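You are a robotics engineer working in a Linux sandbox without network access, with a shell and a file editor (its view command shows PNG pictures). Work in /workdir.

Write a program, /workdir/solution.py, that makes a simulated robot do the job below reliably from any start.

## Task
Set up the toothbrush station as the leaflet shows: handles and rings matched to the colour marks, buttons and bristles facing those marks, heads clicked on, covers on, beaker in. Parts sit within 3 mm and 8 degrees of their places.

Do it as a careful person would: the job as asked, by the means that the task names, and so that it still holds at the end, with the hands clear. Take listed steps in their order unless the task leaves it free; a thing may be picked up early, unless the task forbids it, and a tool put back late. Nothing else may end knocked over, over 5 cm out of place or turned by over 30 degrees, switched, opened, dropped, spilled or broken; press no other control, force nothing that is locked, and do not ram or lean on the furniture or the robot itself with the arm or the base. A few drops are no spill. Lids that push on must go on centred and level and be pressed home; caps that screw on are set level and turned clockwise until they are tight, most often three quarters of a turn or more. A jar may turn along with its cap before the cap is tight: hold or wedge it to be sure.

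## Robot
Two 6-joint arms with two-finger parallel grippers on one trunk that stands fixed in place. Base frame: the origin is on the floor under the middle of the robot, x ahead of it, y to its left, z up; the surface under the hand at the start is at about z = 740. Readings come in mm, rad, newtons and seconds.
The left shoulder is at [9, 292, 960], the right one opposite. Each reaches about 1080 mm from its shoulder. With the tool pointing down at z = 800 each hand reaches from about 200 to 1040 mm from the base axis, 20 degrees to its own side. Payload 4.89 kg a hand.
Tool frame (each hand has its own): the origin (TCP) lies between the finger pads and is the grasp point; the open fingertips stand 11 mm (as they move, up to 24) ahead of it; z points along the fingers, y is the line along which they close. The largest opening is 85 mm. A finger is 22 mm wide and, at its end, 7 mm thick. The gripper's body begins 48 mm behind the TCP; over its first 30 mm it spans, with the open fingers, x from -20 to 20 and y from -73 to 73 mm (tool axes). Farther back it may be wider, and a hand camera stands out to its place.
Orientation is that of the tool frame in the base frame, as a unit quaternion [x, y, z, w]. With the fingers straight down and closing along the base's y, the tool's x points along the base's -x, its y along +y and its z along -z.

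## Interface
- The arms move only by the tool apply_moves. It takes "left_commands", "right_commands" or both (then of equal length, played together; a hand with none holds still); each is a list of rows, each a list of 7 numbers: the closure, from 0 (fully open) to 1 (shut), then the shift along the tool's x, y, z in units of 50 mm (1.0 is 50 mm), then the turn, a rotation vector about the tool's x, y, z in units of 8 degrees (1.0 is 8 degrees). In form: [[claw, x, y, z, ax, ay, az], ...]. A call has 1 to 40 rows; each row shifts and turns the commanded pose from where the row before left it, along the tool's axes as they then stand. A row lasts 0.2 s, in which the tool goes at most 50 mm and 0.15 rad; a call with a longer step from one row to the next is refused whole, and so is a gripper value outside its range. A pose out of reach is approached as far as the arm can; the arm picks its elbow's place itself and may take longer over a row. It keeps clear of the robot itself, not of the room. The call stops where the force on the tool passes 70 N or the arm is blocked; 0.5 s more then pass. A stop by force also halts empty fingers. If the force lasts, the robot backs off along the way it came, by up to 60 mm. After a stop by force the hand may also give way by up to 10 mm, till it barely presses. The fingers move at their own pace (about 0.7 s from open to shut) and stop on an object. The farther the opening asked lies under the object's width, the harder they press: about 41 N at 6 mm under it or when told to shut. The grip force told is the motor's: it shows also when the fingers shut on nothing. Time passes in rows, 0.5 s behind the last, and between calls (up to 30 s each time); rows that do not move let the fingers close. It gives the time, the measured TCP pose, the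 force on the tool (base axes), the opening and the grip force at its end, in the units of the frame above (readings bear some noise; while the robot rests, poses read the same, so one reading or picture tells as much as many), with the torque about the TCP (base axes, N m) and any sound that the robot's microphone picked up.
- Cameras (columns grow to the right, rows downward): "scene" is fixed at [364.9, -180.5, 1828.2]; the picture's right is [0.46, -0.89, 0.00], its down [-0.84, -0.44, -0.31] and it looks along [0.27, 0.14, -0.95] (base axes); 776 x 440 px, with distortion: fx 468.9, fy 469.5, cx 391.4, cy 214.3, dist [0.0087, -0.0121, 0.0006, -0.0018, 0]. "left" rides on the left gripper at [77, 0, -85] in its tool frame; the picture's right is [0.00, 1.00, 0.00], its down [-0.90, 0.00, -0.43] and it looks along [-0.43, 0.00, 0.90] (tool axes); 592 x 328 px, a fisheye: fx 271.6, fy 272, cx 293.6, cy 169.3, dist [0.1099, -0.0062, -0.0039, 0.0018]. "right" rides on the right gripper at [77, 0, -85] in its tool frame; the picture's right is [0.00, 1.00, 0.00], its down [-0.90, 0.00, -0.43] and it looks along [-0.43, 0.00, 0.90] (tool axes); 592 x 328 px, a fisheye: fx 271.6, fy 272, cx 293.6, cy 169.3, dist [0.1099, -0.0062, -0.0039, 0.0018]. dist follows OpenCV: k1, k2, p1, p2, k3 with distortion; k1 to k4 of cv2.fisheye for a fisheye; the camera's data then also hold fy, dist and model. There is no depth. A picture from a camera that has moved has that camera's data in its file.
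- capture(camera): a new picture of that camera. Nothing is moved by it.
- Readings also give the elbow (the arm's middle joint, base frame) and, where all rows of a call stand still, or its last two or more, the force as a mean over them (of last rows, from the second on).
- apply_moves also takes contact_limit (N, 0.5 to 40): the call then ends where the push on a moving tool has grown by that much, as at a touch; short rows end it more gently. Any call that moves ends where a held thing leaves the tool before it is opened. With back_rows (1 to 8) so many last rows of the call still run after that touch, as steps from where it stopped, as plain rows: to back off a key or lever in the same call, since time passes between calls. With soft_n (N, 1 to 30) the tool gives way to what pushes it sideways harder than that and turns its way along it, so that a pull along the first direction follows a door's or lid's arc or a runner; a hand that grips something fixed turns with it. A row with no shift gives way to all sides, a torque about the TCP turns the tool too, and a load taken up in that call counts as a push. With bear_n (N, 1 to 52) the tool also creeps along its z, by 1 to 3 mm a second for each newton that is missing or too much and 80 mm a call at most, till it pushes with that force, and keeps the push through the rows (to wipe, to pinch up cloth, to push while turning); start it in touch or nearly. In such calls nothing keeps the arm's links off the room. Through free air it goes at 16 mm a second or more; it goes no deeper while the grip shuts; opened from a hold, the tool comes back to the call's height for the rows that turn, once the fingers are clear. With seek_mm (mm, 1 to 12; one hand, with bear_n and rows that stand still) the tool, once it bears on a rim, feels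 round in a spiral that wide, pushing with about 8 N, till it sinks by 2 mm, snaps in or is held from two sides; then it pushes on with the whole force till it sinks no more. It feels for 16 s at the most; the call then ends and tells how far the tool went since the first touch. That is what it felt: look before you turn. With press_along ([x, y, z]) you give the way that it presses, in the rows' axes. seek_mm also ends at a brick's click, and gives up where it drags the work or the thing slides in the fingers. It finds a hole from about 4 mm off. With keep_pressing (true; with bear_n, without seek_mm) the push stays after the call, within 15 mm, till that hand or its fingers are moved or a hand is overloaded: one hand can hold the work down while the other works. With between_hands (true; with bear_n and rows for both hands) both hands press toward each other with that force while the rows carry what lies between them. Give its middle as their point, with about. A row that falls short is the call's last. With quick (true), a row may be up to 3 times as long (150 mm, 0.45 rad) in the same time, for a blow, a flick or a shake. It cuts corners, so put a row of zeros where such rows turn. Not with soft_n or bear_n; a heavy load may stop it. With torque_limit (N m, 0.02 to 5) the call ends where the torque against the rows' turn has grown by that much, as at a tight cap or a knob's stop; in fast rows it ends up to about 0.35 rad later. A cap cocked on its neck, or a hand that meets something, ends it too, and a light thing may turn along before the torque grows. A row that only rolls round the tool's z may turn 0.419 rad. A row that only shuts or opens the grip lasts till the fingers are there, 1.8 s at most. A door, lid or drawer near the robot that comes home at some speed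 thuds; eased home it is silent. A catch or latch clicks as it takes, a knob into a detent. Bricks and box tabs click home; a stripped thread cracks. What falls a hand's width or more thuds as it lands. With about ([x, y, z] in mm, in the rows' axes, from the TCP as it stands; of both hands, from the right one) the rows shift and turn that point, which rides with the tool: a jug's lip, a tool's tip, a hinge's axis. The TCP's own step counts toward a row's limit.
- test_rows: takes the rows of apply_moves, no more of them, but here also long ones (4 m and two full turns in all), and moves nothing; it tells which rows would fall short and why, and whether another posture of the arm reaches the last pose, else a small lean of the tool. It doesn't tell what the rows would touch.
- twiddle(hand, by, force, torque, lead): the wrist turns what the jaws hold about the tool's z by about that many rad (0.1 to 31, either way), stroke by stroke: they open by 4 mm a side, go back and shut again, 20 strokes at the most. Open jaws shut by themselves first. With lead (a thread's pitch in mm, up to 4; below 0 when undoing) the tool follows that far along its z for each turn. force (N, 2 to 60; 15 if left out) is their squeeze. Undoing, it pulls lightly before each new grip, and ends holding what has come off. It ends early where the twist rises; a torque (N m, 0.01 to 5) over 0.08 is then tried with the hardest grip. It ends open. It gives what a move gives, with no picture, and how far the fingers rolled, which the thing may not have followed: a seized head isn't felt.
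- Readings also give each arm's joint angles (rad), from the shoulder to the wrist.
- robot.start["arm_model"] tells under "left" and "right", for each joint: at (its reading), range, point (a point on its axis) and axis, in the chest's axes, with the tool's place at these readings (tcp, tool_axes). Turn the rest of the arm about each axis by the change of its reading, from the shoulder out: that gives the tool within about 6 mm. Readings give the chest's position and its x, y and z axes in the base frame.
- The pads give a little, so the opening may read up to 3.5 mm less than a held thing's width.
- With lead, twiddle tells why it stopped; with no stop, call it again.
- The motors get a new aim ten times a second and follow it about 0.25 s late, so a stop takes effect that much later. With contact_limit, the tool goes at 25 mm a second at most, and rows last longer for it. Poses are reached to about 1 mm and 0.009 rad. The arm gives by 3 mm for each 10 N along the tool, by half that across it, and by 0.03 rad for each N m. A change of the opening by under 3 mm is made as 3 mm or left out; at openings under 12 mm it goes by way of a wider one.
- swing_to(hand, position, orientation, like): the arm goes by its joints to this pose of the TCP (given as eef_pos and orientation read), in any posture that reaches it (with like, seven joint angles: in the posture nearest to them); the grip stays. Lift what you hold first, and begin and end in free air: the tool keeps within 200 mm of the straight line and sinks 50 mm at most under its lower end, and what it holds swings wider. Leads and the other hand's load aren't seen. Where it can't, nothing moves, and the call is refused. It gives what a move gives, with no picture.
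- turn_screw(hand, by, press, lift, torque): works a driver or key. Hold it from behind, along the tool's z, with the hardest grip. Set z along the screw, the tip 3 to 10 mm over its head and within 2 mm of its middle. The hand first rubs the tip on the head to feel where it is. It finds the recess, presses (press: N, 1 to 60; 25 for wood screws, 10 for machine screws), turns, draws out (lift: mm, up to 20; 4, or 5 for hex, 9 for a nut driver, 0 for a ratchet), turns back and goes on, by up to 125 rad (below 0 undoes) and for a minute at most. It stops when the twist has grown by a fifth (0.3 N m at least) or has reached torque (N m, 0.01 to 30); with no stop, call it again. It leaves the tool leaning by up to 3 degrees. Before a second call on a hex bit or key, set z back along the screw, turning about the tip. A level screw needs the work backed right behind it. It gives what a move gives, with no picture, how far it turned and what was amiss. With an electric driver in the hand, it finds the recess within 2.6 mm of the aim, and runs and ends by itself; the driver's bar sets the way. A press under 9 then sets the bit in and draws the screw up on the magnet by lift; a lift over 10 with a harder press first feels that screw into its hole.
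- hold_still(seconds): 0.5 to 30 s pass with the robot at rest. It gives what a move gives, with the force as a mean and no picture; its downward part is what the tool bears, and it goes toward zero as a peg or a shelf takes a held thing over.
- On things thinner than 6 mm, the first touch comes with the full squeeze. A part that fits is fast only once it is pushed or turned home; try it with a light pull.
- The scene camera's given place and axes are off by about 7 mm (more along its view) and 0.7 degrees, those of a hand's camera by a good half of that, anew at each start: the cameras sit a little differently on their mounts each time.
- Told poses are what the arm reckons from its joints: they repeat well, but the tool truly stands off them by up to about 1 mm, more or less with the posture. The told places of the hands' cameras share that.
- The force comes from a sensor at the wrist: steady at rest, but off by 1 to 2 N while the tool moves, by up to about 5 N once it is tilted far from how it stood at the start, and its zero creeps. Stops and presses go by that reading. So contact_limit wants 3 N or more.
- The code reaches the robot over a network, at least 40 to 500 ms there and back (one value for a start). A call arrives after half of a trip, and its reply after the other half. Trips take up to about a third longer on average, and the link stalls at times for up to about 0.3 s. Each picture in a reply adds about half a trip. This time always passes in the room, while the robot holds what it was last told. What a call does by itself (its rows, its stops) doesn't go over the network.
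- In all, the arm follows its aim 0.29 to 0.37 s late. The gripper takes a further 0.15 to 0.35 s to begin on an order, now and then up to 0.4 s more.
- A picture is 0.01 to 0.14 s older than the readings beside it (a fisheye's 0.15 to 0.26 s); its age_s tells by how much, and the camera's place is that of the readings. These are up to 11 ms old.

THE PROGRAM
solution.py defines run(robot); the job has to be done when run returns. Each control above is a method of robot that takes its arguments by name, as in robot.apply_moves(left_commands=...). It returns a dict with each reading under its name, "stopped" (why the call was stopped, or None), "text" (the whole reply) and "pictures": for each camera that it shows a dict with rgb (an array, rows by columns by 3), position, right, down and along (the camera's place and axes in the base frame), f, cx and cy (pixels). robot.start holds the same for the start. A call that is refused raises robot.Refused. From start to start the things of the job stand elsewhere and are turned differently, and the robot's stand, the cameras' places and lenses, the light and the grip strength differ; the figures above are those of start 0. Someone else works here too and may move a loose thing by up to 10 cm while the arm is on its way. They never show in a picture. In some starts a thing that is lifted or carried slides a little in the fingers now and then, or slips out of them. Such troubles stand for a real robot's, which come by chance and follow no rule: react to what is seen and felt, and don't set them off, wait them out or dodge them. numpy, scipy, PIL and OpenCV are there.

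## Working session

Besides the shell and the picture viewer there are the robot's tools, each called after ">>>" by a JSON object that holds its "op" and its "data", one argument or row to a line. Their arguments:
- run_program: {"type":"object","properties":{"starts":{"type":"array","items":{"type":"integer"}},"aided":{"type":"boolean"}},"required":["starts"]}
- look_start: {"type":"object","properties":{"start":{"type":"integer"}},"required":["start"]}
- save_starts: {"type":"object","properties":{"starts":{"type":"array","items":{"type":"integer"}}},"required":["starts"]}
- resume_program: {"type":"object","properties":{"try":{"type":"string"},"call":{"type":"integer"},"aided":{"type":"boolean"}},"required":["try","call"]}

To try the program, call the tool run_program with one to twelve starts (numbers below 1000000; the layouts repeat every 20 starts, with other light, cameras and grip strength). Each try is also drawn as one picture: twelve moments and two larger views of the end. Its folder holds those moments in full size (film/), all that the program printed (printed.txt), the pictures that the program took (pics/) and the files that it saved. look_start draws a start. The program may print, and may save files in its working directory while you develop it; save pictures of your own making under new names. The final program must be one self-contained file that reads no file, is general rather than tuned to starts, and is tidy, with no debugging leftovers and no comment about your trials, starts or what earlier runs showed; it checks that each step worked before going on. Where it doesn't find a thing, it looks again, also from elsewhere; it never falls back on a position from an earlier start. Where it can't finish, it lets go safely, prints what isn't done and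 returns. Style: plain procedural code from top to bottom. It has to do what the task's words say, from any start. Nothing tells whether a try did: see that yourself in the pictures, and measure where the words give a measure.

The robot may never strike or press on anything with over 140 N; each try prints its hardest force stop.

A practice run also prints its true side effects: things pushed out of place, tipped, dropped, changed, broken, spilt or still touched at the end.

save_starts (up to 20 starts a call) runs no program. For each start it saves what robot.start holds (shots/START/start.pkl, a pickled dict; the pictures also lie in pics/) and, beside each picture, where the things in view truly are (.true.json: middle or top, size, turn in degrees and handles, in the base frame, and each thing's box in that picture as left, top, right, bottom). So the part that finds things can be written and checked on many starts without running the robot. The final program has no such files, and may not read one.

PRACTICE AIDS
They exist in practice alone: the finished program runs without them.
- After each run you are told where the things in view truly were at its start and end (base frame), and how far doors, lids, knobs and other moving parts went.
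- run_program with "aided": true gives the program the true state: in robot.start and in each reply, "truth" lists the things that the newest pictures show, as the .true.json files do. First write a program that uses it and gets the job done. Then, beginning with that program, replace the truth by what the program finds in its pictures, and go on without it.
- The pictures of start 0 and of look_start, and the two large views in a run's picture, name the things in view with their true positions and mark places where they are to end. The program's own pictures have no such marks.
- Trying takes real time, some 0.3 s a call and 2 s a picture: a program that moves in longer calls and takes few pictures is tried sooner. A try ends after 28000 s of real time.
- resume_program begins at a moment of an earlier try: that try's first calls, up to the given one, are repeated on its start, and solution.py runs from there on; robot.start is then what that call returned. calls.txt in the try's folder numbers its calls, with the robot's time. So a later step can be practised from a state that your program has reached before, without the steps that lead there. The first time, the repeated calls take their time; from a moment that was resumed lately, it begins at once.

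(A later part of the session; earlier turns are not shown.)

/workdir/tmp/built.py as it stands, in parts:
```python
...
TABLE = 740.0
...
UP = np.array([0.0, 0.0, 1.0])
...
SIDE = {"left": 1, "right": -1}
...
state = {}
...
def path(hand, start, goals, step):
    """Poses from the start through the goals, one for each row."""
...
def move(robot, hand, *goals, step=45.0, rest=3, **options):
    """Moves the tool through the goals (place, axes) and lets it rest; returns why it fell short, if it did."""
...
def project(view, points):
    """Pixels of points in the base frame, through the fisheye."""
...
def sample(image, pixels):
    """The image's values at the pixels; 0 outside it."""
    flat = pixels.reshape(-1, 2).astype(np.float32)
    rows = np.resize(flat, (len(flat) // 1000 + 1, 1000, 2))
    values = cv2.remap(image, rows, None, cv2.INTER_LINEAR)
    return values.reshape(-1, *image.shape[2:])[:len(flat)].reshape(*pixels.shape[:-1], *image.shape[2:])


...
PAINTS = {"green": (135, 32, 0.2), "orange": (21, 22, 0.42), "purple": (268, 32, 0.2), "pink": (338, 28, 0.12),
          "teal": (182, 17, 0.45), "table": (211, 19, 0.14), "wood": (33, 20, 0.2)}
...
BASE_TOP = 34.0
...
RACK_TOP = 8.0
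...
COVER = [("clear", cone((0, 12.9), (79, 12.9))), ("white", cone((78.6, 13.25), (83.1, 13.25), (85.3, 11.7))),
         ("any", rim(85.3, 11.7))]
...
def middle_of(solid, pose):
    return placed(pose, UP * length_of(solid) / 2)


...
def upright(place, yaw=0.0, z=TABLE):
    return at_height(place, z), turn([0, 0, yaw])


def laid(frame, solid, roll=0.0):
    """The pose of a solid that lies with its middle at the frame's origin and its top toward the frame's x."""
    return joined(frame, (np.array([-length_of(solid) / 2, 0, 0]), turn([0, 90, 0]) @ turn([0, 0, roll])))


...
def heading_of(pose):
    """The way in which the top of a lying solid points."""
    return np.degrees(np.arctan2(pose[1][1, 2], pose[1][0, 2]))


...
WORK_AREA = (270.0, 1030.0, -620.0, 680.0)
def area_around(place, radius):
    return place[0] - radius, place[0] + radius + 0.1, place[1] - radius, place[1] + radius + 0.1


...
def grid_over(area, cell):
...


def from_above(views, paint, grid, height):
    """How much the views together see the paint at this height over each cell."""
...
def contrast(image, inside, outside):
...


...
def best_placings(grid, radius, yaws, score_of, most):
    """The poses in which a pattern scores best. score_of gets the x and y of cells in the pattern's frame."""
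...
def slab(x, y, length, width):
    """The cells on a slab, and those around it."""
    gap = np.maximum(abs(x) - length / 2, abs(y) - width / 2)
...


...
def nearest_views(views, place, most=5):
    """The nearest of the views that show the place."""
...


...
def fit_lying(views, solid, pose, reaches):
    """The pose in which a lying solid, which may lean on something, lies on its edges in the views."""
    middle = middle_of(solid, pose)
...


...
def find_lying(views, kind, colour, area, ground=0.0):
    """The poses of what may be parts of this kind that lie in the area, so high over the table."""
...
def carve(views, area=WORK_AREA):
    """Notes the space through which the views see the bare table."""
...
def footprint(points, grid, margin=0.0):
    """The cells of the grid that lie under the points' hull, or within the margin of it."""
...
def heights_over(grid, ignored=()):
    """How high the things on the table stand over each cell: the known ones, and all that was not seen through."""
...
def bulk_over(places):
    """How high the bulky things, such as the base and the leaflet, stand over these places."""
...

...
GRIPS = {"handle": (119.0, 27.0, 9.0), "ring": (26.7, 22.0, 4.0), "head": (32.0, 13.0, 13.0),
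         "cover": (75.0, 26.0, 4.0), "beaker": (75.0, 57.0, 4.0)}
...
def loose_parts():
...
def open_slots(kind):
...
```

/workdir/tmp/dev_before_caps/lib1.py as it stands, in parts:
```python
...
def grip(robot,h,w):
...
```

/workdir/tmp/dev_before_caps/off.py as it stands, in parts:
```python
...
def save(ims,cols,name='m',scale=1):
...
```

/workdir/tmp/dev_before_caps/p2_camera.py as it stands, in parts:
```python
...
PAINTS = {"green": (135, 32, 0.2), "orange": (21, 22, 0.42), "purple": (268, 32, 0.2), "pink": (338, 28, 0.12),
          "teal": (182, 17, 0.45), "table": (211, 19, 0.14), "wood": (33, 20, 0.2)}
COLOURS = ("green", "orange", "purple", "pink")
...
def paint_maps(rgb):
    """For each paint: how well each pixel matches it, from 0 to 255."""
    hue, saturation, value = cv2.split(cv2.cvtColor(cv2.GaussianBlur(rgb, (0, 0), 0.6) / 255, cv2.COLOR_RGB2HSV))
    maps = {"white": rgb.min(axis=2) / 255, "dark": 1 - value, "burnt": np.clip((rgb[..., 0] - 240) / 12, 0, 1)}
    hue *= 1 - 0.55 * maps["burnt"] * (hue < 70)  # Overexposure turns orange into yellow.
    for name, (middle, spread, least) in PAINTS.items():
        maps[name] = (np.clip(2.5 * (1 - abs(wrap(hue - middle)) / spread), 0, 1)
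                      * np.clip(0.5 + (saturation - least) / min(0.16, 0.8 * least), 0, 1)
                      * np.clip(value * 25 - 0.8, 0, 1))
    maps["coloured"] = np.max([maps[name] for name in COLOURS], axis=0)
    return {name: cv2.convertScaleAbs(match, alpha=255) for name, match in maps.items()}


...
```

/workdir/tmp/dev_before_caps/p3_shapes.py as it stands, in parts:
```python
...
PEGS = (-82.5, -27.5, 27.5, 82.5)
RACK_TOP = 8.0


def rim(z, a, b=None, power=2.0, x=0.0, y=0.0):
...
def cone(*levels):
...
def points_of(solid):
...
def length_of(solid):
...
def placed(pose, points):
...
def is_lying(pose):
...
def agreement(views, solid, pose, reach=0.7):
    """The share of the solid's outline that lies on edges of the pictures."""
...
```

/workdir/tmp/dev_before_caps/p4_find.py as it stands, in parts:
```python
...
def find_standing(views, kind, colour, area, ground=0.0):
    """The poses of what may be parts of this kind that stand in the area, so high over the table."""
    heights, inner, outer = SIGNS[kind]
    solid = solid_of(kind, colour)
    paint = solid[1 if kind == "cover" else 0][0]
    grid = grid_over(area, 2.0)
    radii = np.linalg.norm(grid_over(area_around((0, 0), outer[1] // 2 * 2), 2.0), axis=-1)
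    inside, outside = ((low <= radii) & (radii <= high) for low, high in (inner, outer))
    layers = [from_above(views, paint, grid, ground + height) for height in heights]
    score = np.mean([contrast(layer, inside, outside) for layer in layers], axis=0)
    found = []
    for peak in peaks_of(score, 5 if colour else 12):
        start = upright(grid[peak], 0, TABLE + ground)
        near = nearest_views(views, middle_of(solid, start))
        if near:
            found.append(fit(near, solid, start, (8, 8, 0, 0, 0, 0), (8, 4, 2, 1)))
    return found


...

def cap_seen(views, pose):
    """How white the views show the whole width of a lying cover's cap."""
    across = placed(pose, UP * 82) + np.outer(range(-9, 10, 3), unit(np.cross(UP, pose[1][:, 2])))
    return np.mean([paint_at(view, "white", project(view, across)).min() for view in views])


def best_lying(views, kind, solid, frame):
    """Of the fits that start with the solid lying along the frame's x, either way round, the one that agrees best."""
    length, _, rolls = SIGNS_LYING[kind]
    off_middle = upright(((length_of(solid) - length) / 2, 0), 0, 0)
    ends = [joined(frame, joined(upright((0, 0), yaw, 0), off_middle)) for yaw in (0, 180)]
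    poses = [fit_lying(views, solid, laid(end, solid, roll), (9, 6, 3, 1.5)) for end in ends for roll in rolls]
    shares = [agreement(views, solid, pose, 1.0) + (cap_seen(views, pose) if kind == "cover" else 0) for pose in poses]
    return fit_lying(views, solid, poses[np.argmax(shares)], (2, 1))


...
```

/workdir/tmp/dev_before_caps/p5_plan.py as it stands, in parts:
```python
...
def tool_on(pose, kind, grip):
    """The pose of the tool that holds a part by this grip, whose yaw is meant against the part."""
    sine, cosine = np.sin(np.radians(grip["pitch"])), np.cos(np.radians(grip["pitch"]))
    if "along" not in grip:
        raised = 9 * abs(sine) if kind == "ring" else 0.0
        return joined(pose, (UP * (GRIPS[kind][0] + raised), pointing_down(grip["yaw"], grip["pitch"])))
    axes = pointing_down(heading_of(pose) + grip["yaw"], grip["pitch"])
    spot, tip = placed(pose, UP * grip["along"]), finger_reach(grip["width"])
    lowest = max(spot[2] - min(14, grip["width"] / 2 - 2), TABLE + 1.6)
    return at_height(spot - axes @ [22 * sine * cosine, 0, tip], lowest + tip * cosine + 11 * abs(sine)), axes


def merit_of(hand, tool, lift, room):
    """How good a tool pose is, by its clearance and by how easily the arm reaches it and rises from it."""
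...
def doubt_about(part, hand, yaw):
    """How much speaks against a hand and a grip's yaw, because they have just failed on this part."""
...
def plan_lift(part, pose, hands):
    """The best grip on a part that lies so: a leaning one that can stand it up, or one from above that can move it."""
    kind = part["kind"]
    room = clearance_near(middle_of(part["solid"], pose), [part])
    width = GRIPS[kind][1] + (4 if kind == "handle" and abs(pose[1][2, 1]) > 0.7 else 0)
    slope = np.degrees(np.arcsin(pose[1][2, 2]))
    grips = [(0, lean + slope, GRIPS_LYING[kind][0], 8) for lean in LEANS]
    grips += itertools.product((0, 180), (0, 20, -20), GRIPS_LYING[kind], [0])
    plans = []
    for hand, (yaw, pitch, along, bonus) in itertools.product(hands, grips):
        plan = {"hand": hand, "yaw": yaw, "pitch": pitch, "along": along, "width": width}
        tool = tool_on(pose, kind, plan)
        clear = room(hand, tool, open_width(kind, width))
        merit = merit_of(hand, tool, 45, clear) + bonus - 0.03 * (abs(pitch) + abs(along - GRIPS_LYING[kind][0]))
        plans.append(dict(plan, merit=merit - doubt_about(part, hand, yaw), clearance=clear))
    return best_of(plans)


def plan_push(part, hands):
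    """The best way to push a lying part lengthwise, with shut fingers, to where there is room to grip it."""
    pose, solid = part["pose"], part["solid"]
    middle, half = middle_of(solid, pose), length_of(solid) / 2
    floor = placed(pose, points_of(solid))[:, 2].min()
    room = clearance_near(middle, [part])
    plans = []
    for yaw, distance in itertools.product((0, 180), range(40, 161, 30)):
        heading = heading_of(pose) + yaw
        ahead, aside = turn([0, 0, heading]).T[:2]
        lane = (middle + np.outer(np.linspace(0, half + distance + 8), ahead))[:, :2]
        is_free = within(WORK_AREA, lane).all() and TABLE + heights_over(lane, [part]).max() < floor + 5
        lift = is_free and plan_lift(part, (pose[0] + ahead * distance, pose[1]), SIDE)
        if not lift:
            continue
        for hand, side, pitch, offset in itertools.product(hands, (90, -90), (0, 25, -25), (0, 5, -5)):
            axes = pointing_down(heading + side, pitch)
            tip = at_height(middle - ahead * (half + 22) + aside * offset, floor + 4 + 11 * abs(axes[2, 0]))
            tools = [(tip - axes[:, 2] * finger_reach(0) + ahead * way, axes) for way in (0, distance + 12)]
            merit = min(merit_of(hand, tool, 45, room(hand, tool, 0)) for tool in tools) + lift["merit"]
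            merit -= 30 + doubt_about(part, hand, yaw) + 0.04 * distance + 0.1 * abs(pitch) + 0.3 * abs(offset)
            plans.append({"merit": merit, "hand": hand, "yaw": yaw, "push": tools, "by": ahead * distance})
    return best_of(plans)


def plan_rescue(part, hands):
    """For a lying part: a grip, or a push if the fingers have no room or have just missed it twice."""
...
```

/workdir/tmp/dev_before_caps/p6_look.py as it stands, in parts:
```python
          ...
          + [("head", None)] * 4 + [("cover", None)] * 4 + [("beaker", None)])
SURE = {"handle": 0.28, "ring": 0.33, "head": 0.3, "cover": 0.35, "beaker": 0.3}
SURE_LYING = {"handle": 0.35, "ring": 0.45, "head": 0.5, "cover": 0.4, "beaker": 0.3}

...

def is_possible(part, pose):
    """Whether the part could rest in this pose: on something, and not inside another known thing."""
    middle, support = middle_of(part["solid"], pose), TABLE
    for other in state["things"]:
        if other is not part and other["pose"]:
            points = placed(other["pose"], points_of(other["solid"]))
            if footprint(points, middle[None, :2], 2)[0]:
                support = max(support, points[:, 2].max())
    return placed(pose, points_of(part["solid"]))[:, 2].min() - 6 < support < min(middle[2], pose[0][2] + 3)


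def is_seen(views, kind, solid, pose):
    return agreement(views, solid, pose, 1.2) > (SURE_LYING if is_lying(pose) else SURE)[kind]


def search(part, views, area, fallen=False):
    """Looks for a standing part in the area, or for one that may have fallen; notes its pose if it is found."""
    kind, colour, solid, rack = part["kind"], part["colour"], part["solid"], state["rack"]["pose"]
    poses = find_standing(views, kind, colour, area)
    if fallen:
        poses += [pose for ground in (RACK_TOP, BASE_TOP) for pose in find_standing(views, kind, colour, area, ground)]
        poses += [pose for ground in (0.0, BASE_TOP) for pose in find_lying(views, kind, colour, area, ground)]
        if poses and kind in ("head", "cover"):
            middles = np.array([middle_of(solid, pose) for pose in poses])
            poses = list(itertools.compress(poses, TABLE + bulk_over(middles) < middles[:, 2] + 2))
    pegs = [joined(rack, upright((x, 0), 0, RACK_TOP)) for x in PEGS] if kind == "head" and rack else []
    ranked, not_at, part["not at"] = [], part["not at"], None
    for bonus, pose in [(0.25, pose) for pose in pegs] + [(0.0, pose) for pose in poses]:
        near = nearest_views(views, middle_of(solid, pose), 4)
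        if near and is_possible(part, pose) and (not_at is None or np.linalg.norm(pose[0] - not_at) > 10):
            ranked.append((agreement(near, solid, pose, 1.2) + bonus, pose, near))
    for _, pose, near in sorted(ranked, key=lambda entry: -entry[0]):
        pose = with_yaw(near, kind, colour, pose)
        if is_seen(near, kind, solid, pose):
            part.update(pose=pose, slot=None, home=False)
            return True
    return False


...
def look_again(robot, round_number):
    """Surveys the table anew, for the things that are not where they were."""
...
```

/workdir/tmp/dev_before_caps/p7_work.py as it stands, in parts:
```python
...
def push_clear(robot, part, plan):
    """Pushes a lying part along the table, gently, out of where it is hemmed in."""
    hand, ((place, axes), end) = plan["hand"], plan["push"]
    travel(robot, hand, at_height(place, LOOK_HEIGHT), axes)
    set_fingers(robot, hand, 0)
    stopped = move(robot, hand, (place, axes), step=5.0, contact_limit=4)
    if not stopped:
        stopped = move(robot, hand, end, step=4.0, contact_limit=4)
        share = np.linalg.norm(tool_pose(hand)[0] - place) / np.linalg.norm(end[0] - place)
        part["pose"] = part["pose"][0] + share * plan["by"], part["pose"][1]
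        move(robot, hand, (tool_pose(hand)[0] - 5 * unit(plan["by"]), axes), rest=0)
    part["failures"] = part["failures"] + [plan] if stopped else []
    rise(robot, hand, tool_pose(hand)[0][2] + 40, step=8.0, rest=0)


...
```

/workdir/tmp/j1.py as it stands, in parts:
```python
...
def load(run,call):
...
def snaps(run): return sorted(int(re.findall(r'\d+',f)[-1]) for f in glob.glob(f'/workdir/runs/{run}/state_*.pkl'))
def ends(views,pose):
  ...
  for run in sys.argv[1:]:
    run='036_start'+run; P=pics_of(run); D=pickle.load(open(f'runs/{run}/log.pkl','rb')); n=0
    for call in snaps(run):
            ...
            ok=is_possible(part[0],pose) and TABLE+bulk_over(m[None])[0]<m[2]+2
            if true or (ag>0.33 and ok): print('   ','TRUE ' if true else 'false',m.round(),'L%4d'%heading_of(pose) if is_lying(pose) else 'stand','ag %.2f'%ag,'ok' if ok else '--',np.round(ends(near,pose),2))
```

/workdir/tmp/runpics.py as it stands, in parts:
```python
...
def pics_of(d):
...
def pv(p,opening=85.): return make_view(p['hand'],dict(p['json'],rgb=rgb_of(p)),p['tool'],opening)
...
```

```bash
cd /workdir && python3 - <<'E'
import re
def sub(f,a,b):
    s=open(f).read(); assert s.count(a)==1,(f,a,s.count(a)); open(f,'w').write(s.replace(a,b))
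s=open('dev/p4_find.py').read()
a=s.index('def cap_seen'); b=s.index('def best_lying')
s=s[:a]+'''def cap_seen(views, pose):
    """Over 0 if the views show a cover's cap white and its open end bluish; under 0 if it is the other way round."""
    differences = []
    for view in views:
        pixels = project(view, placed(pose, [cone((z - 2, 9), (z, 11), (z + 2, 9)) for z in (82, 3)]))
        if sample(view["free"], pixels).mean(axis=1).min() > 0.7:
            rgb = sample(view["rgb"], pixels) + 1
            cap, mouth = abs(np.median(rgb[..., 0] / rgb[..., 2], axis=1) - 1.02)
            differences.append(min(mouth, 0.44 - mouth) - cap)
    return np.median(differences or [0.0])


'''+s[b:]
open('dev/p4_find.py','w').write(s)
sub('dev/p4_find.py','''    shares = [agreement(views, solid, pose, 1.0) + (cap_seen(views, pose) if kind == "cover" else 0) for pose in poses]
''','''    shares = [agreement(views, solid, pose, 1.0) + (kind == "cover" and cap_seen(views, pose)) for pose in poses]
''')
s=open('dev/p6_look.py').read()
a=s.index('def is_possible'); b=s.index('def is_seen')
s=s[:a]+'''def is_possible(part, pose):
    """Whether the part could rest in this pose: on something, and not inside another known thing."""
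    solid, lying = part["solid"], is_lying(pose)
    axis = placed(pose, np.outer(np.linspace(0, length_of(solid) * lying, 9), UP))
    core = GRIPS[part["kind"]][1] / 2 - 5 if lying else 0.0
    floors = np.full(len(axis), TABLE)
    for other in state["things"]:
        if other is not part and other["pose"]:
            points = placed(other["pose"], points_of(other["solid"]))
            over = footprint(points, axis[:, :2], max(core, 2))
            floors[over] = np.maximum(floors[over], points[:, 2].max())
    support = max(floors.max(), TABLE + min(HOLDER_TOP, heights_over(axis[:, :2], [part]).max()))
    return (axis[:, 2] - core + 3 > floors).all() and placed(pose, points_of(solid))[:, 2].min() - 6 < support


'''+s[b:]
open('dev/p6_look.py','w').write(s)
sub('dev/p3_shapes.py','RACK_TOP = 8.0\n','RACK_TOP = 8.0\nHOLDER_TOP = 22.0\n')
E
python3 - <<'E'
s=open('/workdir/tmp/j1.py').read()
s=s.replace("np.round(ends(near,pose),2))","'cap %.2f'%cap_seen(near,pose))").replace("n>=3","n>=4")
open('/workdir/tmp/j1.py','w').write(s)
E
(python3 tmp/j1.py 104 106 102 > tmp/o1.txt 2>&1 &  python3 tmp/j1.py 109 105 101 108 > tmp/o2.txt 2>&1; wait); cat tmp/o1.txt tmp/o2.txt | sed 's/truth.*//; s/036_start//'
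```

```text
104 972 
    TRUE  [ 682. -135.  753.] L  -9 ag 0.60 ok cap 0.10
    false [658. 245. 779.] L  84 ag 0.35 ok cap -0.02
    false [666. 327. 778.] L -94 ag 0.38 ok cap 0.00
104 1016 
    TRUE  [ 658. -146.  753.] L  -7 ag 0.60 ok cap 0.11
    false [674. 391. 750.] L  90 ag 0.37 ok cap 0.00
    false [579. -36. 781.] L -87 ag 0.35 ok cap 0.04
    false [573.  63. 787.] L -86 ag 0.35 ok cap -0.02
104 1084 
    TRUE  [ 808. -414.  755.] L 100 ag 0.56 ok cap 0.16
    false [675. 391. 751.] L  87 ag 0.38 ok cap -0.01
    false [574.  69. 785.] L  92 ag 0.37 ok cap 0.02
    false [576.  14. 783.] L -87 ag 0.34 ok cap 0.02
104 1137 
    TRUE  [ 815. -428.  753.] L 101 ag 0.58 ok cap 0.12
    false [674. 391. 751.] L  90 ag 0.37 ok cap -0.00
    false [658. 245. 779.] L  84 ag 0.36 ok cap -0.02
    false [666. 325. 779.] L -95 ag 0.36 ok cap 0.01
    false [575.  15. 791.] L -87 ag 0.33 ok cap -0.00
    false [615. 296. 781.] L -94 ag 0.35 ok cap 0.00
106 907 
    TRUE  [615. 370. 755.] L-140 ag 0.58 ok cap 0.15
    TRUE  [841.   0. 752.] L  47 ag 0.50 ok cap 0.15
    TRUE  [ 645. -147.  754.] L  67 ag 0.47 ok cap 0.17
    TRUE  [1019. -328.  753.] L -23 ag 0.56 ok cap 0.11
    false [797. 201. 785.] L  92 ag 0.33 ok cap -0.14
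106 1719 
    TRUE  [542. 154. 783.] stand ag 0.48 ok cap -0.07
    TRUE  [ 756. -108.  783.] stand ag 0.50 ok cap -0.14
    TRUE  [606. 363. 754.] L-114 ag 0.51 ok cap 0.13
106 2304 
    TRUE  [ 757. -108.  783.] stand ag 0.51 ok cap -0.17
106 2787 
    TRUE  [544. 150. 783.] stand ag 0.49 ok cap -0.07
102 800 
    TRUE  [746. -33. 752.] L  64 ag 0.47 ok cap 0.13
102 868 
    TRUE  [ 685. -117.  753.] L 164 ag 0.55 ok cap 0.12
    TRUE  [524. -56. 752.] L-142 ag 0.51 ok cap 0.11
102 1044 
    TRUE  [ 688. -143.  754.] L-174 ag 0.54 ok cap 0.15
    false [649. 249. 757.] L 175 ag 0.39 ok cap -0.26
102 1140 
109 1118 
    TRUE  [709. -48. 751.] L  -8 ag 0.43 ok cap 0.14
    TRUE  [ 521. -231.  754.] L -49 ag 0.44 ok cap 0.16
    false [438. 138. 782.] L  86 ag 0.36 ok cap 0.05
109 1309 
    TRUE  [ 479. -222.  752.] L -93 ag 0.43 ok cap 0.14
    false [ 458. -107.  783.] L  -3 ag 0.36 ok cap 0.02
    false [911. 203. 782.] L -97 ag 0.34 ok cap -0.00
    false [911. 203. 783.] L -97 ag 0.34 ok cap -0.00
109 1428 
109 1454 
    false [428. -72. 785.] L -92 ag 0.38 ok cap 0.03
105 655 
    TRUE  [432.  43. 755.] L  95 ag 0.47 ok cap 0.13
    TRUE  [ 504. -451.  751.] L-102 ag 0.38 ok cap 0.10
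105 737 
    TRUE  [ 700. -380.  750.] L  79 ag 0.42 ok cap 0.14
    TRUE  [ 503. -451.  751.] L-106 ag 0.43 ok cap 0.12
105 812 
    TRUE  [ 697. -380.  752.] L  77 ag 0.43 ok cap 0.16
105 881 
    TRUE  [ 640. -342.  753.] L -92 ag 0.50 ok cap 0.14
    false [ 834. -166.  752.] L -89 ag 0.35 ok cap -0.28
101 667 
    TRUE  [ 718. -432.  754.] L-128 ag 0.41 ok cap 0.11
101 736 
    TRUE  [ 544. -335.  752.] L  43 ag 0.45 ok cap 0.09
101 806 
    TRUE  [ 487. -361.  754.] L-147 ag 0.39 ok cap 0.07
101 833 
    TRUE  [ 488. -362.  752.] L-148 ag 0.38 ok cap 0.09
108 1002 
    TRUE  [704. -30. 753.] L 121 ag 0.66 ok cap 0.13
    TRUE  [ 655. -462.  754.] L -42 ag 0.63 ok cap 0.11
108 1144 
    TRUE  [ 663. -242.  783.] stand ag 0.35 -- cap 0.09
    false [555. -66. 780.] L 122 ag 0.33 ok cap 0.03
```

```bash
cd /workdir && cat > tmp/j5.py <<'E'
import sys,pickle,glob,re; sys.path.insert(0,'/workdir/tmp')
from j1 import *
PAINTS['tint']=(200,40,0.04)
ims=[]
for run,calls,c in (('104',(972,1417,1483,1552),(581,-136,787)),('109',(1428,1454,1480),(429,-13,787))):
  run='036_start'+run; P=pics_of(run); c=np.array(c,float)
  for call in calls:
    load(run,call); idx=[i for i,p in enumerate(P) if p['call']>call][:12]; V=[pv(P[i]) for i in idx]
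    near=nearest_views(V,c,4)
    poses=[fit_lying(near,COVER,laid(upright(c,h,c[2]),COVER),(3,1.5)) for h in range(0,360,15)]
    pose=max(poses,key=lambda p:agreement(near,COVER,p,1.2)+cap_seen(near,p))
    print(run,call,middle_of(COVER,pose),heading_of(pose).round(),'ag',agreement(near,COVER,pose,1.2).round(2),'cap',round(cap_seen(near,pose),2),is_possible([p for p in loose_parts() if p['kind']=='cover'][0],pose))
    grid=grid_over(area_around(c,100),2.)
    a=from_above(V,'white',grid,47); t=from_above(V,'tint',grid,47)-from_above(V,'table',grid,47)
    ims+= [a*255,np.clip(t,0,1)*255]
save(ims,8,scale=1.9)
E
python3 tmp/j5.py
```

```text
036_start104 972 [ 581.97 -134.71  787.08] 71.0 ag 0.47 cap 0.14 True
036_start104 1417 [ 581.55 -134.6   787.01] 71.0 ag 0.46 cap 0.12 True
036_start104 1483 [ 581.6  -135.22  785.93] 71.0 ag 0.46 cap 0.15 True
036_start104 1552 [ 581.56 -134.46  787.17] 71.0 ag 0.45 cap 0.12 True
036_start109 1428 [429.13 -13.07 785.96] 59.0 ag 0.24 cap 0.12 False
036_start109 1454 [428.95 -10.57 790.08] 92.0 ag 0.34 cap 0.03 True
036_start109 1480 [429.51 -14.2  786.39] -59.0 ag 0.24 cap 0.15 True
```

View /workdir/tmp/m.png

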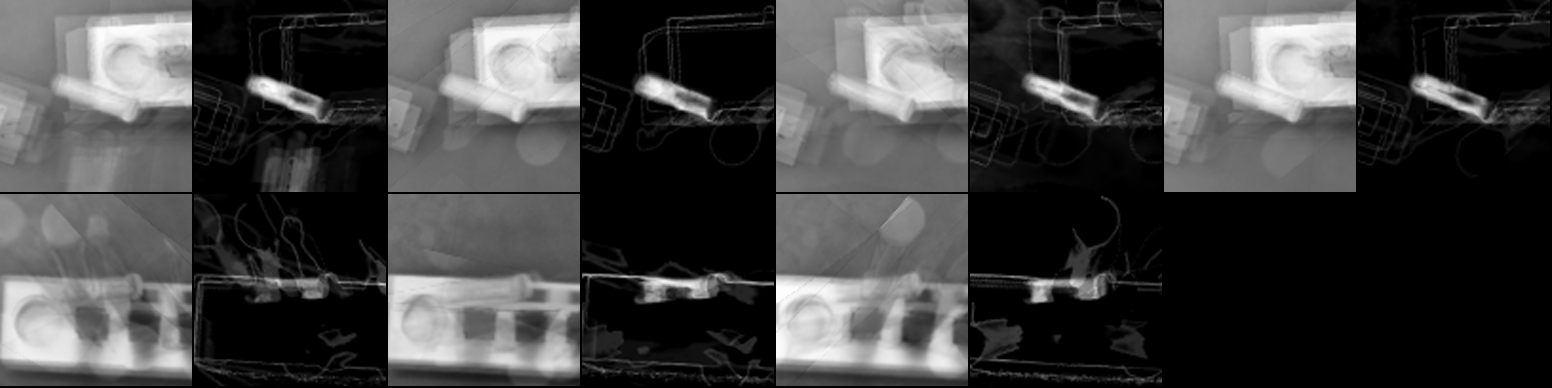

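```bash
cd /workdir && cat > tmp/ed.py <<'E'
def sub(f,a,b):
    f='/workdir/dev/'+f; s=open(f).read(); assert s.count(a)==1,(f,a,s.count(a)); open(f,'w').write(s.replace(a,b))
def between(f,a,b,new):
    f='/workdir/dev/'+f; s=open(f).read(); i=s.index(a); j=s.index(b,i); open(f,'w').write(s[:i]+new+s[j:])
E
python3 - <<'E'
import sys; sys.path.insert(0,'/workdir/tmp')
from ed import *
sub('p2_camera.py','''"teal": (182, 17, 0.45), "table": (211, 19, 0.14), "wood": (33, 20, 0.2)}''','''"teal": (182, 17, 0.45), "table": (211, 19, 0.14), "wood": (33, 20, 0.2), "clear": (200, 40, 0.04)}''')
sub('p2_camera.py','''    maps["coloured"] =''','''    maps["clear"] = np.maximum(maps["clear"] - maps["table"], 0)
    maps["coloured"] =''')
sub('p4_find.py','''    paint = solid[1 if kind == "cover" else 0][0]
    seen = from_above(views, paint, grid, ground + width / 2)''','''    paint = "white" if kind == "cover" and not ground else solid[0][0]
    seen = from_above(views, paint, grid, ground + width / 2)''')
sub('p6_look.py','''SURE = {"handle": 0.28, "ring": 0.33, "head": 0.3, "cover": 0.35, "beaker": 0.3}
SURE_LYING = {"handle": 0.35, "ring": 0.45, "head": 0.5, "cover": 0.4, "beaker": 0.3}''','''SURE = {"handle": 0.28, "ring": 0.33, "head": 0.3, "cover": 0.5, "beaker": 0.3}
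SURE_LYING = {"handle": 0.35, "ring": 0.45, "head": 0.5, "cover": 0.55, "beaker": 0.3}''')
sub('p6_look.py','''def is_seen(views, kind, solid, pose):
    return agreement(views, solid, pose, 1.2) > (SURE_LYING if is_lying(pose) else SURE)[kind]
''','''def evidence(views, kind, solid, pose):
    """How much the views speak for a part in this pose."""
    return agreement(views, solid, pose, 1.2) + (3 * min(0.1, cap_seen(views, pose)) if kind == "cover" else 0)


def is_seen(views, kind, solid, pose):
    return evidence(views, kind, solid, pose) > (SURE_LYING if is_lying(pose) else SURE)[kind]
''')
sub('p6_look.py','ranked.append((agreement(near, solid, pose, 1.2) + bonus, pose, near))','ranked.append((evidence(near, kind, solid, pose) + bonus, pose, near))')
sub('p6_look.py','''        poses += [pose for ground in (RACK_TOP, BASE_TOP) for pose in find_standing(views, kind, colour, area, ground)]
''','''        for ground in (RACK_TOP, HOLDER_TOP, BASE_TOP):
            poses += find_standing(views, kind, colour, area, ground)
''')
sub('p5_plan.py','spot[2] - min(14, grip["width"] / 2 - 2)','spot[2] - min(12, grip["width"] / 2 - 2)')
sub('p5_plan.py','''    width = GRIPS[kind][1] + (4 if kind == "handle" and abs(pose[1][2, 1]) > 0.7 else 0)
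    slope''','''    width = GRIPS[kind][1] + (3 if kind == "handle" else 0)
    slope''')
sub('p5_plan.py','''            merit = min(merit_of(hand, tool, 45, room(hand, tool, 0)) for tool in tools) + lift["merit"]
            merit -= 30 + doubt_about(part, hand, yaw) + 0.04 * distance + 0.1 * abs(pitch) + 0.3 * abs(offset)
            plans.append({"merit": merit, "hand": hand, "yaw": yaw, "push": tools, "by": ahead * distance})
''','''            clear = min(room(hand, tool, 0) for tool in tools)
            merit = min(merit_of(hand, tool, 45, clear) for tool in tools) + lift["merit"]
            merit -= 30 + doubt_about(part, hand, yaw) + 0.04 * distance + 0.1 * abs(pitch) + 0.3 * abs(offset)
            if clear > -3:
                plans.append({"merit": merit, "hand": hand, "yaw": yaw, "push": tools, "by": ahead * distance})
''')
sub('p7_work.py','stopped = move(robot, hand, end, step=4.0, contact_limit=4)','stopped = move(robot, hand, end, step=4.0, contact_limit=6)')
E
cat > tmp/j6.py <<'E'
# offline look_again on snapshots, vs truth
import sys,pickle,glob,re; sys.path.insert(0,'/workdir/tmp')
from j1 import *
import off
G=off.__dict__
def nm(p): return p['kind']+(' '+p['colour'] if p['colour'] else '')
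for arg in sys.argv[1:]:
    run,_,n=arg.partition(':'); run=run if 'start' in run else '036_start'+run; P=pics_of(run); D=pickle.load(open(f'runs/{run}/log.pkl','rb'))
    for call in ([int(x) for x in n.split(',')] if n else snaps(run)):
        load(run,call); idx=[i for i,p in enumerate(P) if p['call']>call][:12]; V=[pv(P[i]) for i in idx]
        T={tuple(t['centre']):t for i in idx for t in D['log'][i]['truth'] or []}
        lost=[p for p in loose_parts() if not p['pose'] or is_lying(p['pose'])]
        G['survey_views']=lambda r,n:V; t0=time.time(); look_again(None,0); out=[]
        for p in loose_parts():
            if not p['pose']: out.append(nm(p)+' MISSING'); continue
            m=middle_of(p['solid'],p['pose']); e=min([np.linalg.norm(m-k) for k,t in T.items() if p['kind'] in t['name']] or [-1])
            if any(p is q for q in lost) or (e>6 and p['kind']!='head'):
                s=f"{nm(p)} {m.round()} {'L' if is_lying(p['pose']) else 'S'} e{e:.0f}"
                if is_lying(p['pose']):
                    pl=plan_rescue(p,SIDE); s+=' '+(str(pl) if not pl else 'push %.0f'%pl['merit'] if 'push' in pl else 'grip p%.0f c%.0f'%(pl['pitch'],pl['clearance']))
                out.append(s)
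        print(run[-3:],call,'%.0fs'%(time.time()-t0),'; '.join(out),flush=True)
E
(python3 tmp/j6.py 100:163,296 104:972,1417,1483 108 102 > tmp/o1.txt 2>&1 &  python3 tmp/j6.py 109:1118,1309,1428,1454,1480 105:655,737,881 106:907,1719 101 > tmp/o2.txt 2>&1; wait); cat tmp/o1.txt tmp/o2.txt; ls runs/036_start100/*.pkl
```

```text
Traceback (most recent call last):
  File "/workdir/tmp/j6.py", line 10, in <module>
    load(run,call); idx=[i for i,p in enumerate(P) if p['call']>call][:12]; V=[pv(P[i]) for i in idx]
    ~~~~^^^^^^^^^^
  File "/workdir/tmp/j1.py", line 5, in load
    st=pickle.load(open(f'/workdir/runs/{run}/state_{call}.pkl','rb')); st['clear']=np.float32(st['clear']); state.update(st)
                   ~~~~^^^^^^^^^^^^^^^^^^^^^^^^^^^^^^^^^^^^^^^^^^^^^^
FileNotFoundError: [Errno 2] No such file or directory: '/workdir/runs/036_start100/state_163.pkl'
109 1118 23s cover [ 521. -231.  754.] L e6 grip p-44 c20; cover [709. -48. 751.] L e2 grip p0 c36; cover [429. -55. 789.] L e28 grip p-52 c3
109 1309 15s cover [ 479. -222.  752.] L e5 grip p-43 c23; cover MISSING
109 1428 9s cover MISSING
109 1454 9s cover MISSING
109 1480 8s cover MISSING
105 655 20s cover [432.  43. 755.] L e2 push -3; cover [ 504. -451.  751.] L e3 grip p-43 c24
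105 737 16s cover [ 503. -451.  751.] L e4 grip p-39 c26; cover [ 700. -380.  750.] L e3 grip p-41 c25
105 881 16s cover [ 640. -342.  753.] L e0 grip p-45 c23; cover [1021. -626.  755.] L e332 grip p-20 c36
106 907 27s cover [615. 370. 755.] L e3 grip p0 c39; cover [1019. -328.  753.] L e2 grip p-20 c34; cover [841.   0. 752.] L e2 grip p0 c27; cover [ 645. -147.  754.] L e2 grip p0 c30
106 1719 26s cover MISSING; cover MISSING
101 667 9s cover [ 718. -432.  754.] L e1 grip p-20 c35
101 736 8s cover [ 544. -335.  752.] L e2 grip p-43 c24
101 806 9s cover [ 487. -361.  754.] L e2 grip p0 c29
101 833 9s cover [ 488. -362.  752.] L e1 grip p0 c27
101 859 9s cover [ 488. -362.  752.] L e1 grip p0 c27
101 926 9s cover [616. 409. 753.] L e1 grip p0 c21
101 972 9s cover [612. 373. 755.] L e2 grip p0 c27
runs/036_start100/log.pkl
runs/036_start100/state_162.pkl
runs/036_start100/state_293.pkl
runs/036_start100/state_369.pkl
runs/036_start100/state_444.pkl
runs/036_start100/state_517.pkl
runs/036_start100/state_592.pkl
runs/036_start100/state_665.pkl
runs/036_start100/state_740.pkl
runs/036_start100/state_813.pkl
runs/036_start100/state_891.pkl
runs/036_start100/state_966.pkl
```

```bash
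cd /workdir && cat tmp/e5.py | head -30; (python3 tmp/j6.py 100:162,293,369 104:972,1417,1483 > tmp/o1.txt 2>&1 &  python3 tmp/j6.py 108 102 > tmp/o2.txt 2>&1; wait); cat tmp/o1.txt tmp/o2.txt
```

```text
exec(open('/workdir/dev/off.py').read())
D=pickle.load(open('tmp/surveys.pkl','rb'))
_bf=best_fixture
def best_fixture(views,solid,starts,least):
    poses=[fit(views, solid, start, (5, 5, 0, 0, 0, 3), (8, 5, 3, 1.5)) for start in starts]
    print('  ',np.array([agreement(views,solid,p,3) for p in poses]),end='')
    return _bf(views,solid,starts,least)
for r,(L,T,m) in list(D.items())[int(sys.argv[1])::2]:
    reset(); set_gains(L); vs=[V(l) for l in L[:12]]
    tb=[t for t in T if 'base' in t['name']][0]
    print(r,end=''); p=find_base(vs); print(' err',p[0][:2]-tb['centre'][:2],'%.0f'%wrap(yaw_of(p[1])-tb['yaw']),end='')
    state['marks']=read_marks(vs,p); state['base']=new_thing('base',None,base_solid(state['marks']),p)
    vs=[V(l) for l in L]
    for h in ('left','right'): measure_mount(h,[v for v in vs if v['hand']==h])
    vs=[mounted(v) for v in vs[:12]]
    state['rack']=new_thing('rack',None,RACK,find_rack(vs))
    bad=[]
    for k,c in WANTED:
        t=new_thing(k,c,solid_of(k,c)); 
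        if not search(t,vs,WORK_AREA): bad.append((k,c,None)); continue
        e=min([np.linalg.norm(q['centre'][:2]-t['pose'][0][:2]) for q in T if ' '+k in q['name'] and (not c or c in q['name'])] or [0])
        if e>3 and not(k=='head' and e>30): bad.append((k,c,round(e)))
    print(' dm %.1f'%max(abs(state['mount'][h]-m[h])[:3].max() for h in SIDE),bad,flush=True)
    if r.endswith('42'): pickle.dump(state['mount'],open('tmp/mount42.pkl','wb'))
100 162 22s handle orange [698. 249. 776.] L e2 push 2; handle pink [738. -98. 758.] L e3 grip p-20 c10
100 293 19s handle orange [697. 248. 777.] L e2 push 2; handle pink [777. -67. 756.] L e1 push 11
100 369 19s handle orange [697. 249. 777.] L e2 push 2; handle pink [ 797. -103.  759.] L e4 push 8
104 972 16s cover [ 682. -135.  753.] L e2 grip p0 c28; cover [ 582. -135.  787.] L e2 grip p20 c6
104 1417 11s cover [ 582. -135.  787.] L e2 grip p20 c6
104 1483 12s cover [ 581. -135.  786.] L e2 grip p20 c5
108 185 10s handle purple MISSING
108 232 10s handle purple MISSING
108 299 9s handle purple [767.  91. 756.] L e3 grip p-45 c25
108 345 15s handle purple [871. 150. 756.] L e3 push 3
108 572 6s ring green [656. 140. 744.] S e1
108 770 28s head [ 658. -366.  748.] L e308 push 8
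108 1002 16s cover [704. -30. 753.] L e2 grip p-45 c15; cover [ 655. -462.  754.] L e2 grip p-44 c24
108 1144 9s cover [ 663. -241.  791.] S e2
102 162 21s handle green [801. 277. 756.] L e3 grip p0 c13; handle orange [524. 397. 755.] L e2 grip p-45 c24
102 610 23s head [ 471. -160.  747.] L e388 grip p-44 c24
102 800 21s cover [746. -33. 752.] L e3 grip p-43 c24; cover MISSING; cover MISSING
102 868 23s cover [ 685. -117.  753.] L e2 grip p0 c17; cover [524. -56. 752.] L e2 grip p-53 c-9; cover MISSING
102 1044 16s cover [ 688. -143.  754.] L e2 grip p-44 c10; cover MISSING
102 1140 8s cover MISSING
102 1166 8s cover MISSING
102 1192 9s cover [666. 261. 783.] S e147
102 1218 8s cover MISSING
102 1244 8s cover MISSING
102 1270 9s cover [664. 261. 783.] S e146
102 1296 9s cover MISSING
102 1322 8s cover MISSING
```

```bash
cd /workdir && cat > tmp/j7.py <<'E'
import sys,pickle,glob,re; sys.path.insert(0,'/workdir/tmp')
from j1 import *
ims=[]
for run,call,kind,colour in (('108',185,'handle','purple'),('102',800,'cover',None),('102',1192,'cover',None)):
    run='036_start'+run; P=pics_of(run); D=pickle.load(open(f'runs/{run}/log.pkl','rb')); load(run,call)
    idx=[i for i,p in enumerate(P) if p['call']>call][:12]; V=[pv(P[i]) for i in idx]; carve(V)
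    T={tuple(t['centre']):t for i in idx for t in D['log'][i]['truth'] if kind in t['name'] and (colour or '') in t['name'] and t['centre'][2]<880}
    part=[p for p in loose_parts() if p['kind']==kind and p['colour']==colour]
    for p in part: p['pose']=None
    part=part[0]; print(run,[(k,t['tilt']) for k,t in T.items()])
    poses=find_standing(V,kind,colour,WORK_AREA)+[p for g in (0.,BASE_TOP) for p in find_lying(V,kind,colour,WORK_AREA,g)]
    for pose in poses:
        m=middle_of(part['solid'],pose); near=nearest_views(V,m,4); ev=evidence(near,kind,part['solid'],pose)
        if ev>.4 or any(np.linalg.norm(m-k)<15 for k in T): print('  ',m.round(),is_lying(pose),'slope %.0f'%np.degrees(np.arcsin(pose[1][2,2])),'ev %.2f'%ev,'cap %.2f'%cap_seen(near,pose),is_possible(part,pose))
    for c in list(T) or [(666,261,783)]:
        c=np.array(c,float)
        for v in nearest_views(V,c,3):
            u=project(v,c[None])[0]; M=np.array([[2,0,130-u[0]*2],[0,2,110-u[1]*2]])
            ims.append(cv2.warpAffine(np.clip(v['rgb'],0,255).astype(np.uint8),M,(260,220),flags=cv2.INTER_CUBIC))
save(ims,6)
E
python3 tmp/j7.py
```

```text
036_start108 [((641.0, 32.0, 767.0), 81)]
   [642.  32. 766.] True slope 8 ev 0.64 cap -0.07 False
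   [642.  32. 766.] True slope 8 ev 0.63 cap -0.06 False
036_start102 [((22.0, -298.0, 13.0), 90), ((744.0, -32.0, 753.0), 90), ((523.0, -54.0, 753.0), 90)]
   [665. 254. 783.] False slope 90 ev 0.45 cap 0.06 True
   [746. -33. 752.] True slope 2 ev 0.77 cap 0.13 True
   [743. -32. 757.] True slope 7 ev 0.74 cap 0.13 True
   [1027.  649.  788.] True slope 2 ev 0.44 cap 0.17 False
   [ 954. -119.  793.] True slope -0 ev 0.41 cap 0.05 False
036_start102 [((22.0, -298.0, 13.0), 90)]
   [650. 255. 783.] False slope 90 ev 0.42 cap 0.07 True
   [666. 261. 783.] False slope 90 ev 0.55 cap 0.10 True
   [590.  25. 787.] True slope -7 ev 0.43 cap 0.08 True
   [599. 111. 789.] True slope 2 ev 0.40 cap 0.06 True
```

View /workdir/tmp/m.png

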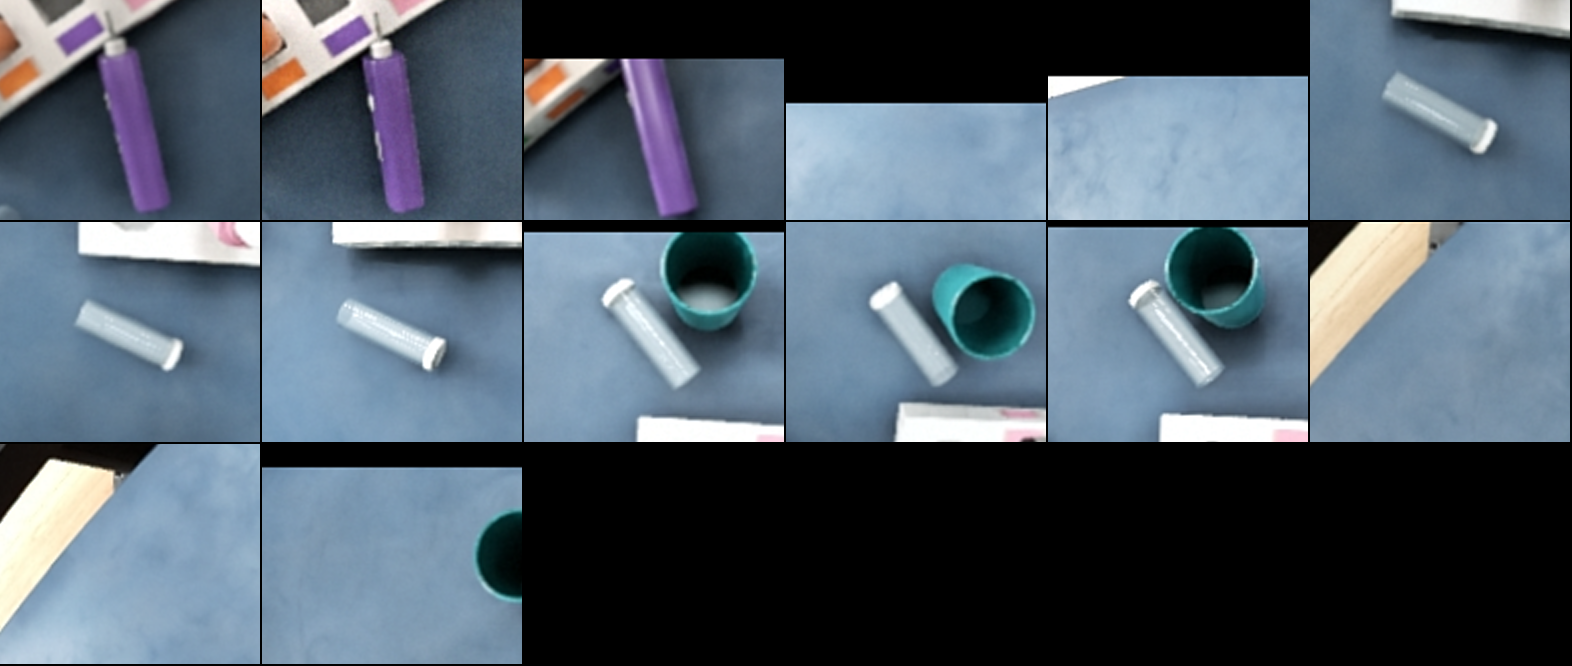

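```bash
cd /workdir && python3 - <<'E'
import sys; sys.path.insert(0,'/workdir/tmp')
from ed import *
sub('p6_look.py','np.outer(np.linspace(0, length_of(solid) * lying, 9), UP))','np.outer(np.linspace(0.1, 0.75, 7) * length_of(solid) * lying, UP))')
E
cat > tmp/j8.py <<'E'
# rank of the true lying covers among the candidate placings, for several maps
import sys,pickle,glob,re; sys.path.insert(0,'/workdir/tmp')
from j1 import *
for run in sys.argv[1:]:
    run='036_start'+run; P=pics_of(run); D=pickle.load(open(f'runs/{run}/log.pkl','rb')); seen_before=set()
    for call in snaps(run):
        load(run,call)
        if open_slots('head'): continue
        idx=[i for i,p in enumerate(P) if p['call']>call][:12]
        T={tuple(t['centre']) for i in idx for t in D['log'][i]['truth'] if 'cover' in t['name'] and 740<t['centre'][2]<770}
        if not T-seen_before: continue
        seen_before|=T; V=[pv(P[i]) for i in idx]; carve(V); grid=grid_over(WORK_AREA,2.)
        w=from_above(V,'white',grid,13)*(abs(bulk_over(grid))<15); c=from_above(V,'clear',grid,13); out=[]
        for seen in (w,c,w+c*.5):
            def score_of(x,y):
                top,around=slab(x,y,85,26)
                return np.min([contrast(seen,top,around&(y*s>13)) for s in (1,-1)],axis=0)+contrast(seen,top,around)
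            C=best_placings(grid,62,range(0,180,10),score_of,14)
            out.append([next((k for k,p in enumerate(C) if np.linalg.norm(p[0][:2]-t[:2])<14),'-') for t in T])
        print(run[-3:],call,*out,flush=True)
E
(python3 tmp/j8.py 101 102 104 108 > tmp/o1.txt 2>&1 &  python3 tmp/j8.py 105 106 107 109 > tmp/o2.txt 2>&1; wait); cat tmp/o1.txt tmp/o2.txt
```

```text
101 667 [0] [0] [0]
101 736 [0] [0] [0]
101 806 [2] [0] [0]
101 926 [0] [0] [0]
101 972 [0] [0] [0]
102 800 [0, '-'] [0, 1] [0, 1]
102 868 [1, 0] [1, 0] [1, 0]
102 1044 [0] [0] [0]
104 972 [0] [0] [0]
104 1016 [0] [0] [0]
104 1084 [0] [0] [0]
104 1137 [0] [0] [0]
108 1002 [2, 0] [1, 0] [1, 0]
105 655 [0, 5] [1, 0] [0, 1]
105 737 [1, 0] [0, 1] [0, 1]
105 812 [0, '-'] [0, '-'] [0, '-']
105 881 [1, '-'] [0, '-'] [0, '-']
106 907 [3, 2, 0, 1] [3, 2, 0, 1] [3, 2, 0, 1]
106 1719 [0] [0] [0]
109 1118 [0, 2] [1, 0] [1, 0]
109 1309 [0] [0] [0]
```

```bash
cd /workdir && python3 - <<'E'
import sys; sys.path.insert(0,'/workdir/tmp')
from ed import *
sub('p4_find.py','''    paint = "white" if kind == "cover" and not ground else solid[0][0]
    seen = from_above(views, paint, grid, ground + width / 2)
    if paint == "white":
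''','''    seen = from_above(views, solid[0][0], grid, ground + width / 2)
    if kind == "head":
''')
s=open('/workdir/tmp/e5.py').read()
s=s.replace("    state['rack']=new","    state.pop('clear',None); carve(vs)\n    state['rack']=new").replace("    print('  ',np.array([agreement(views,solid,p,3) for p in poses]),end='')\n","")
s=s.replace("        if e>3 and","        if k=='cover': nv=nearest_views(vs,middle_of(COVER,t['pose']),4); print(' %.2f/%.2f'%(evidence(nv,k,COVER,t['pose']),cap_seen(nv,t['pose'])),end='')\n        if e>3 and")
open('/workdir/tmp/e5.py','w').write(s)
E
(timeout 570 python3 tmp/e5.py 0 > tmp/o1.txt 2>&1 &  timeout 570 python3 tmp/e5.py 1 > tmp/o2.txt 2>&1; wait); cat tmp/o1.txt tmp/o2.txt
```

```text
018_start0 err [-8.84 -1.63] 1 0.83/0.15 0.82/0.15 0.82/0.17 0.80/0.09 dm 0.0 []
018_start2 err [-2.67 -1.56] -1 0.82/0.15 0.77/0.13 0.73/0.14 0.71/0.14 dm 0.0 []
018_start4 err [0.71 0.45] 0 0.84/0.08 0.81/0.14 0.81/0.12 0.78/0.12 dm 0.0 []
019_start10 err [0.9  4.64] -0 0.84/0.13 0.81/0.11 0.81/0.10 0.80/0.10 dm 0.0 []
019_start12 err [-0.26 -1.35] -0 0.82/0.13 0.81/0.12 0.79/0.13 0.75/0.15 dm 0.0 []
019_start6 err [-1.33  3.86] -0 0.86/0.16 0.81/0.16 0.77/0.18 0.74/0.17 dm 0.0 []
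019_start8 err [-6.75 -5.07] -1 0.85/0.16 0.84/0.13 0.75/0.08 0.71/0.07 dm 0.0 []
022_start14 err [-3.08 -1.63] 0 0.86/0.13 0.86/0.13 0.85/0.13 0.85/0.15 dm 0.0 []
022_start16 err [ 0.19 -1.51] -0 0.85/0.13 0.84/0.14 0.78/0.15 0.77/0.12 dm 0.0 []
022_start18 err [-1.81  0.51] 0 0.88/0.15 0.84/0.14 0.82/0.11 0.71/0.06 dm 0.0 [('ring', 'purple', None)]
022_start26 err [-2.89 -0.66] -3 0.82/0.17 0.80/0.14 0.77/0.14 0.73/0.16 dm 0.0 []
023_start40 err [-0.91 -5.73] 0 0.81/0.12 0.81/0.13 0.79/0.14 0.78/0.15 dm 0.0 []
023_start42 err [-1.44 -3.35] -1 0.86/0.13 0.84/0.15 0.81/0.13 0.80/0.14 dm 17.0 []
023_start44 err [4.69 4.92] -0 0.89/0.10 0.83/0.19 0.82/0.17 0.82/0.17 dm 0.0 []
018_start1 err [-1.22 -2.36] -0 0.93/0.12 0.90/0.11 0.90/0.13 0.82/0.09 dm 0.0 []
018_start3 err [ 4.23 -0.7 ] 1 0.82/0.16 0.82/0.14 0.81/0.16 0.74/0.10 dm 0.0 []
018_start5 err [-3.47 -5.07] -0 0.81/0.14 0.81/0.14 0.77/0.09 0.74/0.13 dm 0.0 []
019_start11 err [ 0.56 -2.01] -0 0.82/0.18 0.80/0.13 0.79/0.17 0.78/0.16 dm 0.0 []
019_start13 err [-0.13 -1.42] 0 0.83/0.15 0.82/0.20 0.82/0.18 0.76/0.18 dm 0.0 []
019_start7 err [ 0.19 -2.46] 0 0.86/0.12 0.83/0.11 0.83/0.12 0.82/0.09 dm 0.0 []
019_start9 err [-1.19 -1.02] -0 0.81/0.15 0.80/0.13 0.79/0.12 0.77/0.11 dm 0.0 []
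022_start15 err [-4.41 -1.07] 0 0.78/0.11 0.76/0.11 0.75/0.11 0.75/0.12 dm 0.0 []
022_start17 err [-1.1  -4.57] 1 0.88/0.14 0.85/0.16 0.84/0.15 0.84/0.14 dm 0.0 []
022_start19 err [ 1.81 -0.52] -0 0.82/0.14 0.82/0.16 0.82/0.14 0.81/0.14 dm 0.0 []
022_start33 err [-0.75 -1.82] -0 0.85/0.17 0.84/0.15 0.82/0.20 0.74/0.16 dm 0.0 []
023_start41 err [-1.97  0.21] 0 0.86/0.13 0.83/0.16 0.82/0.13 0.77/0.14 dm 0.0 []
023_start43 err [-2.26 -1.61] -0 0.82/0.12 0.79/0.12 0.78/0.14 0.76/0.14 dm 0.0 []
```

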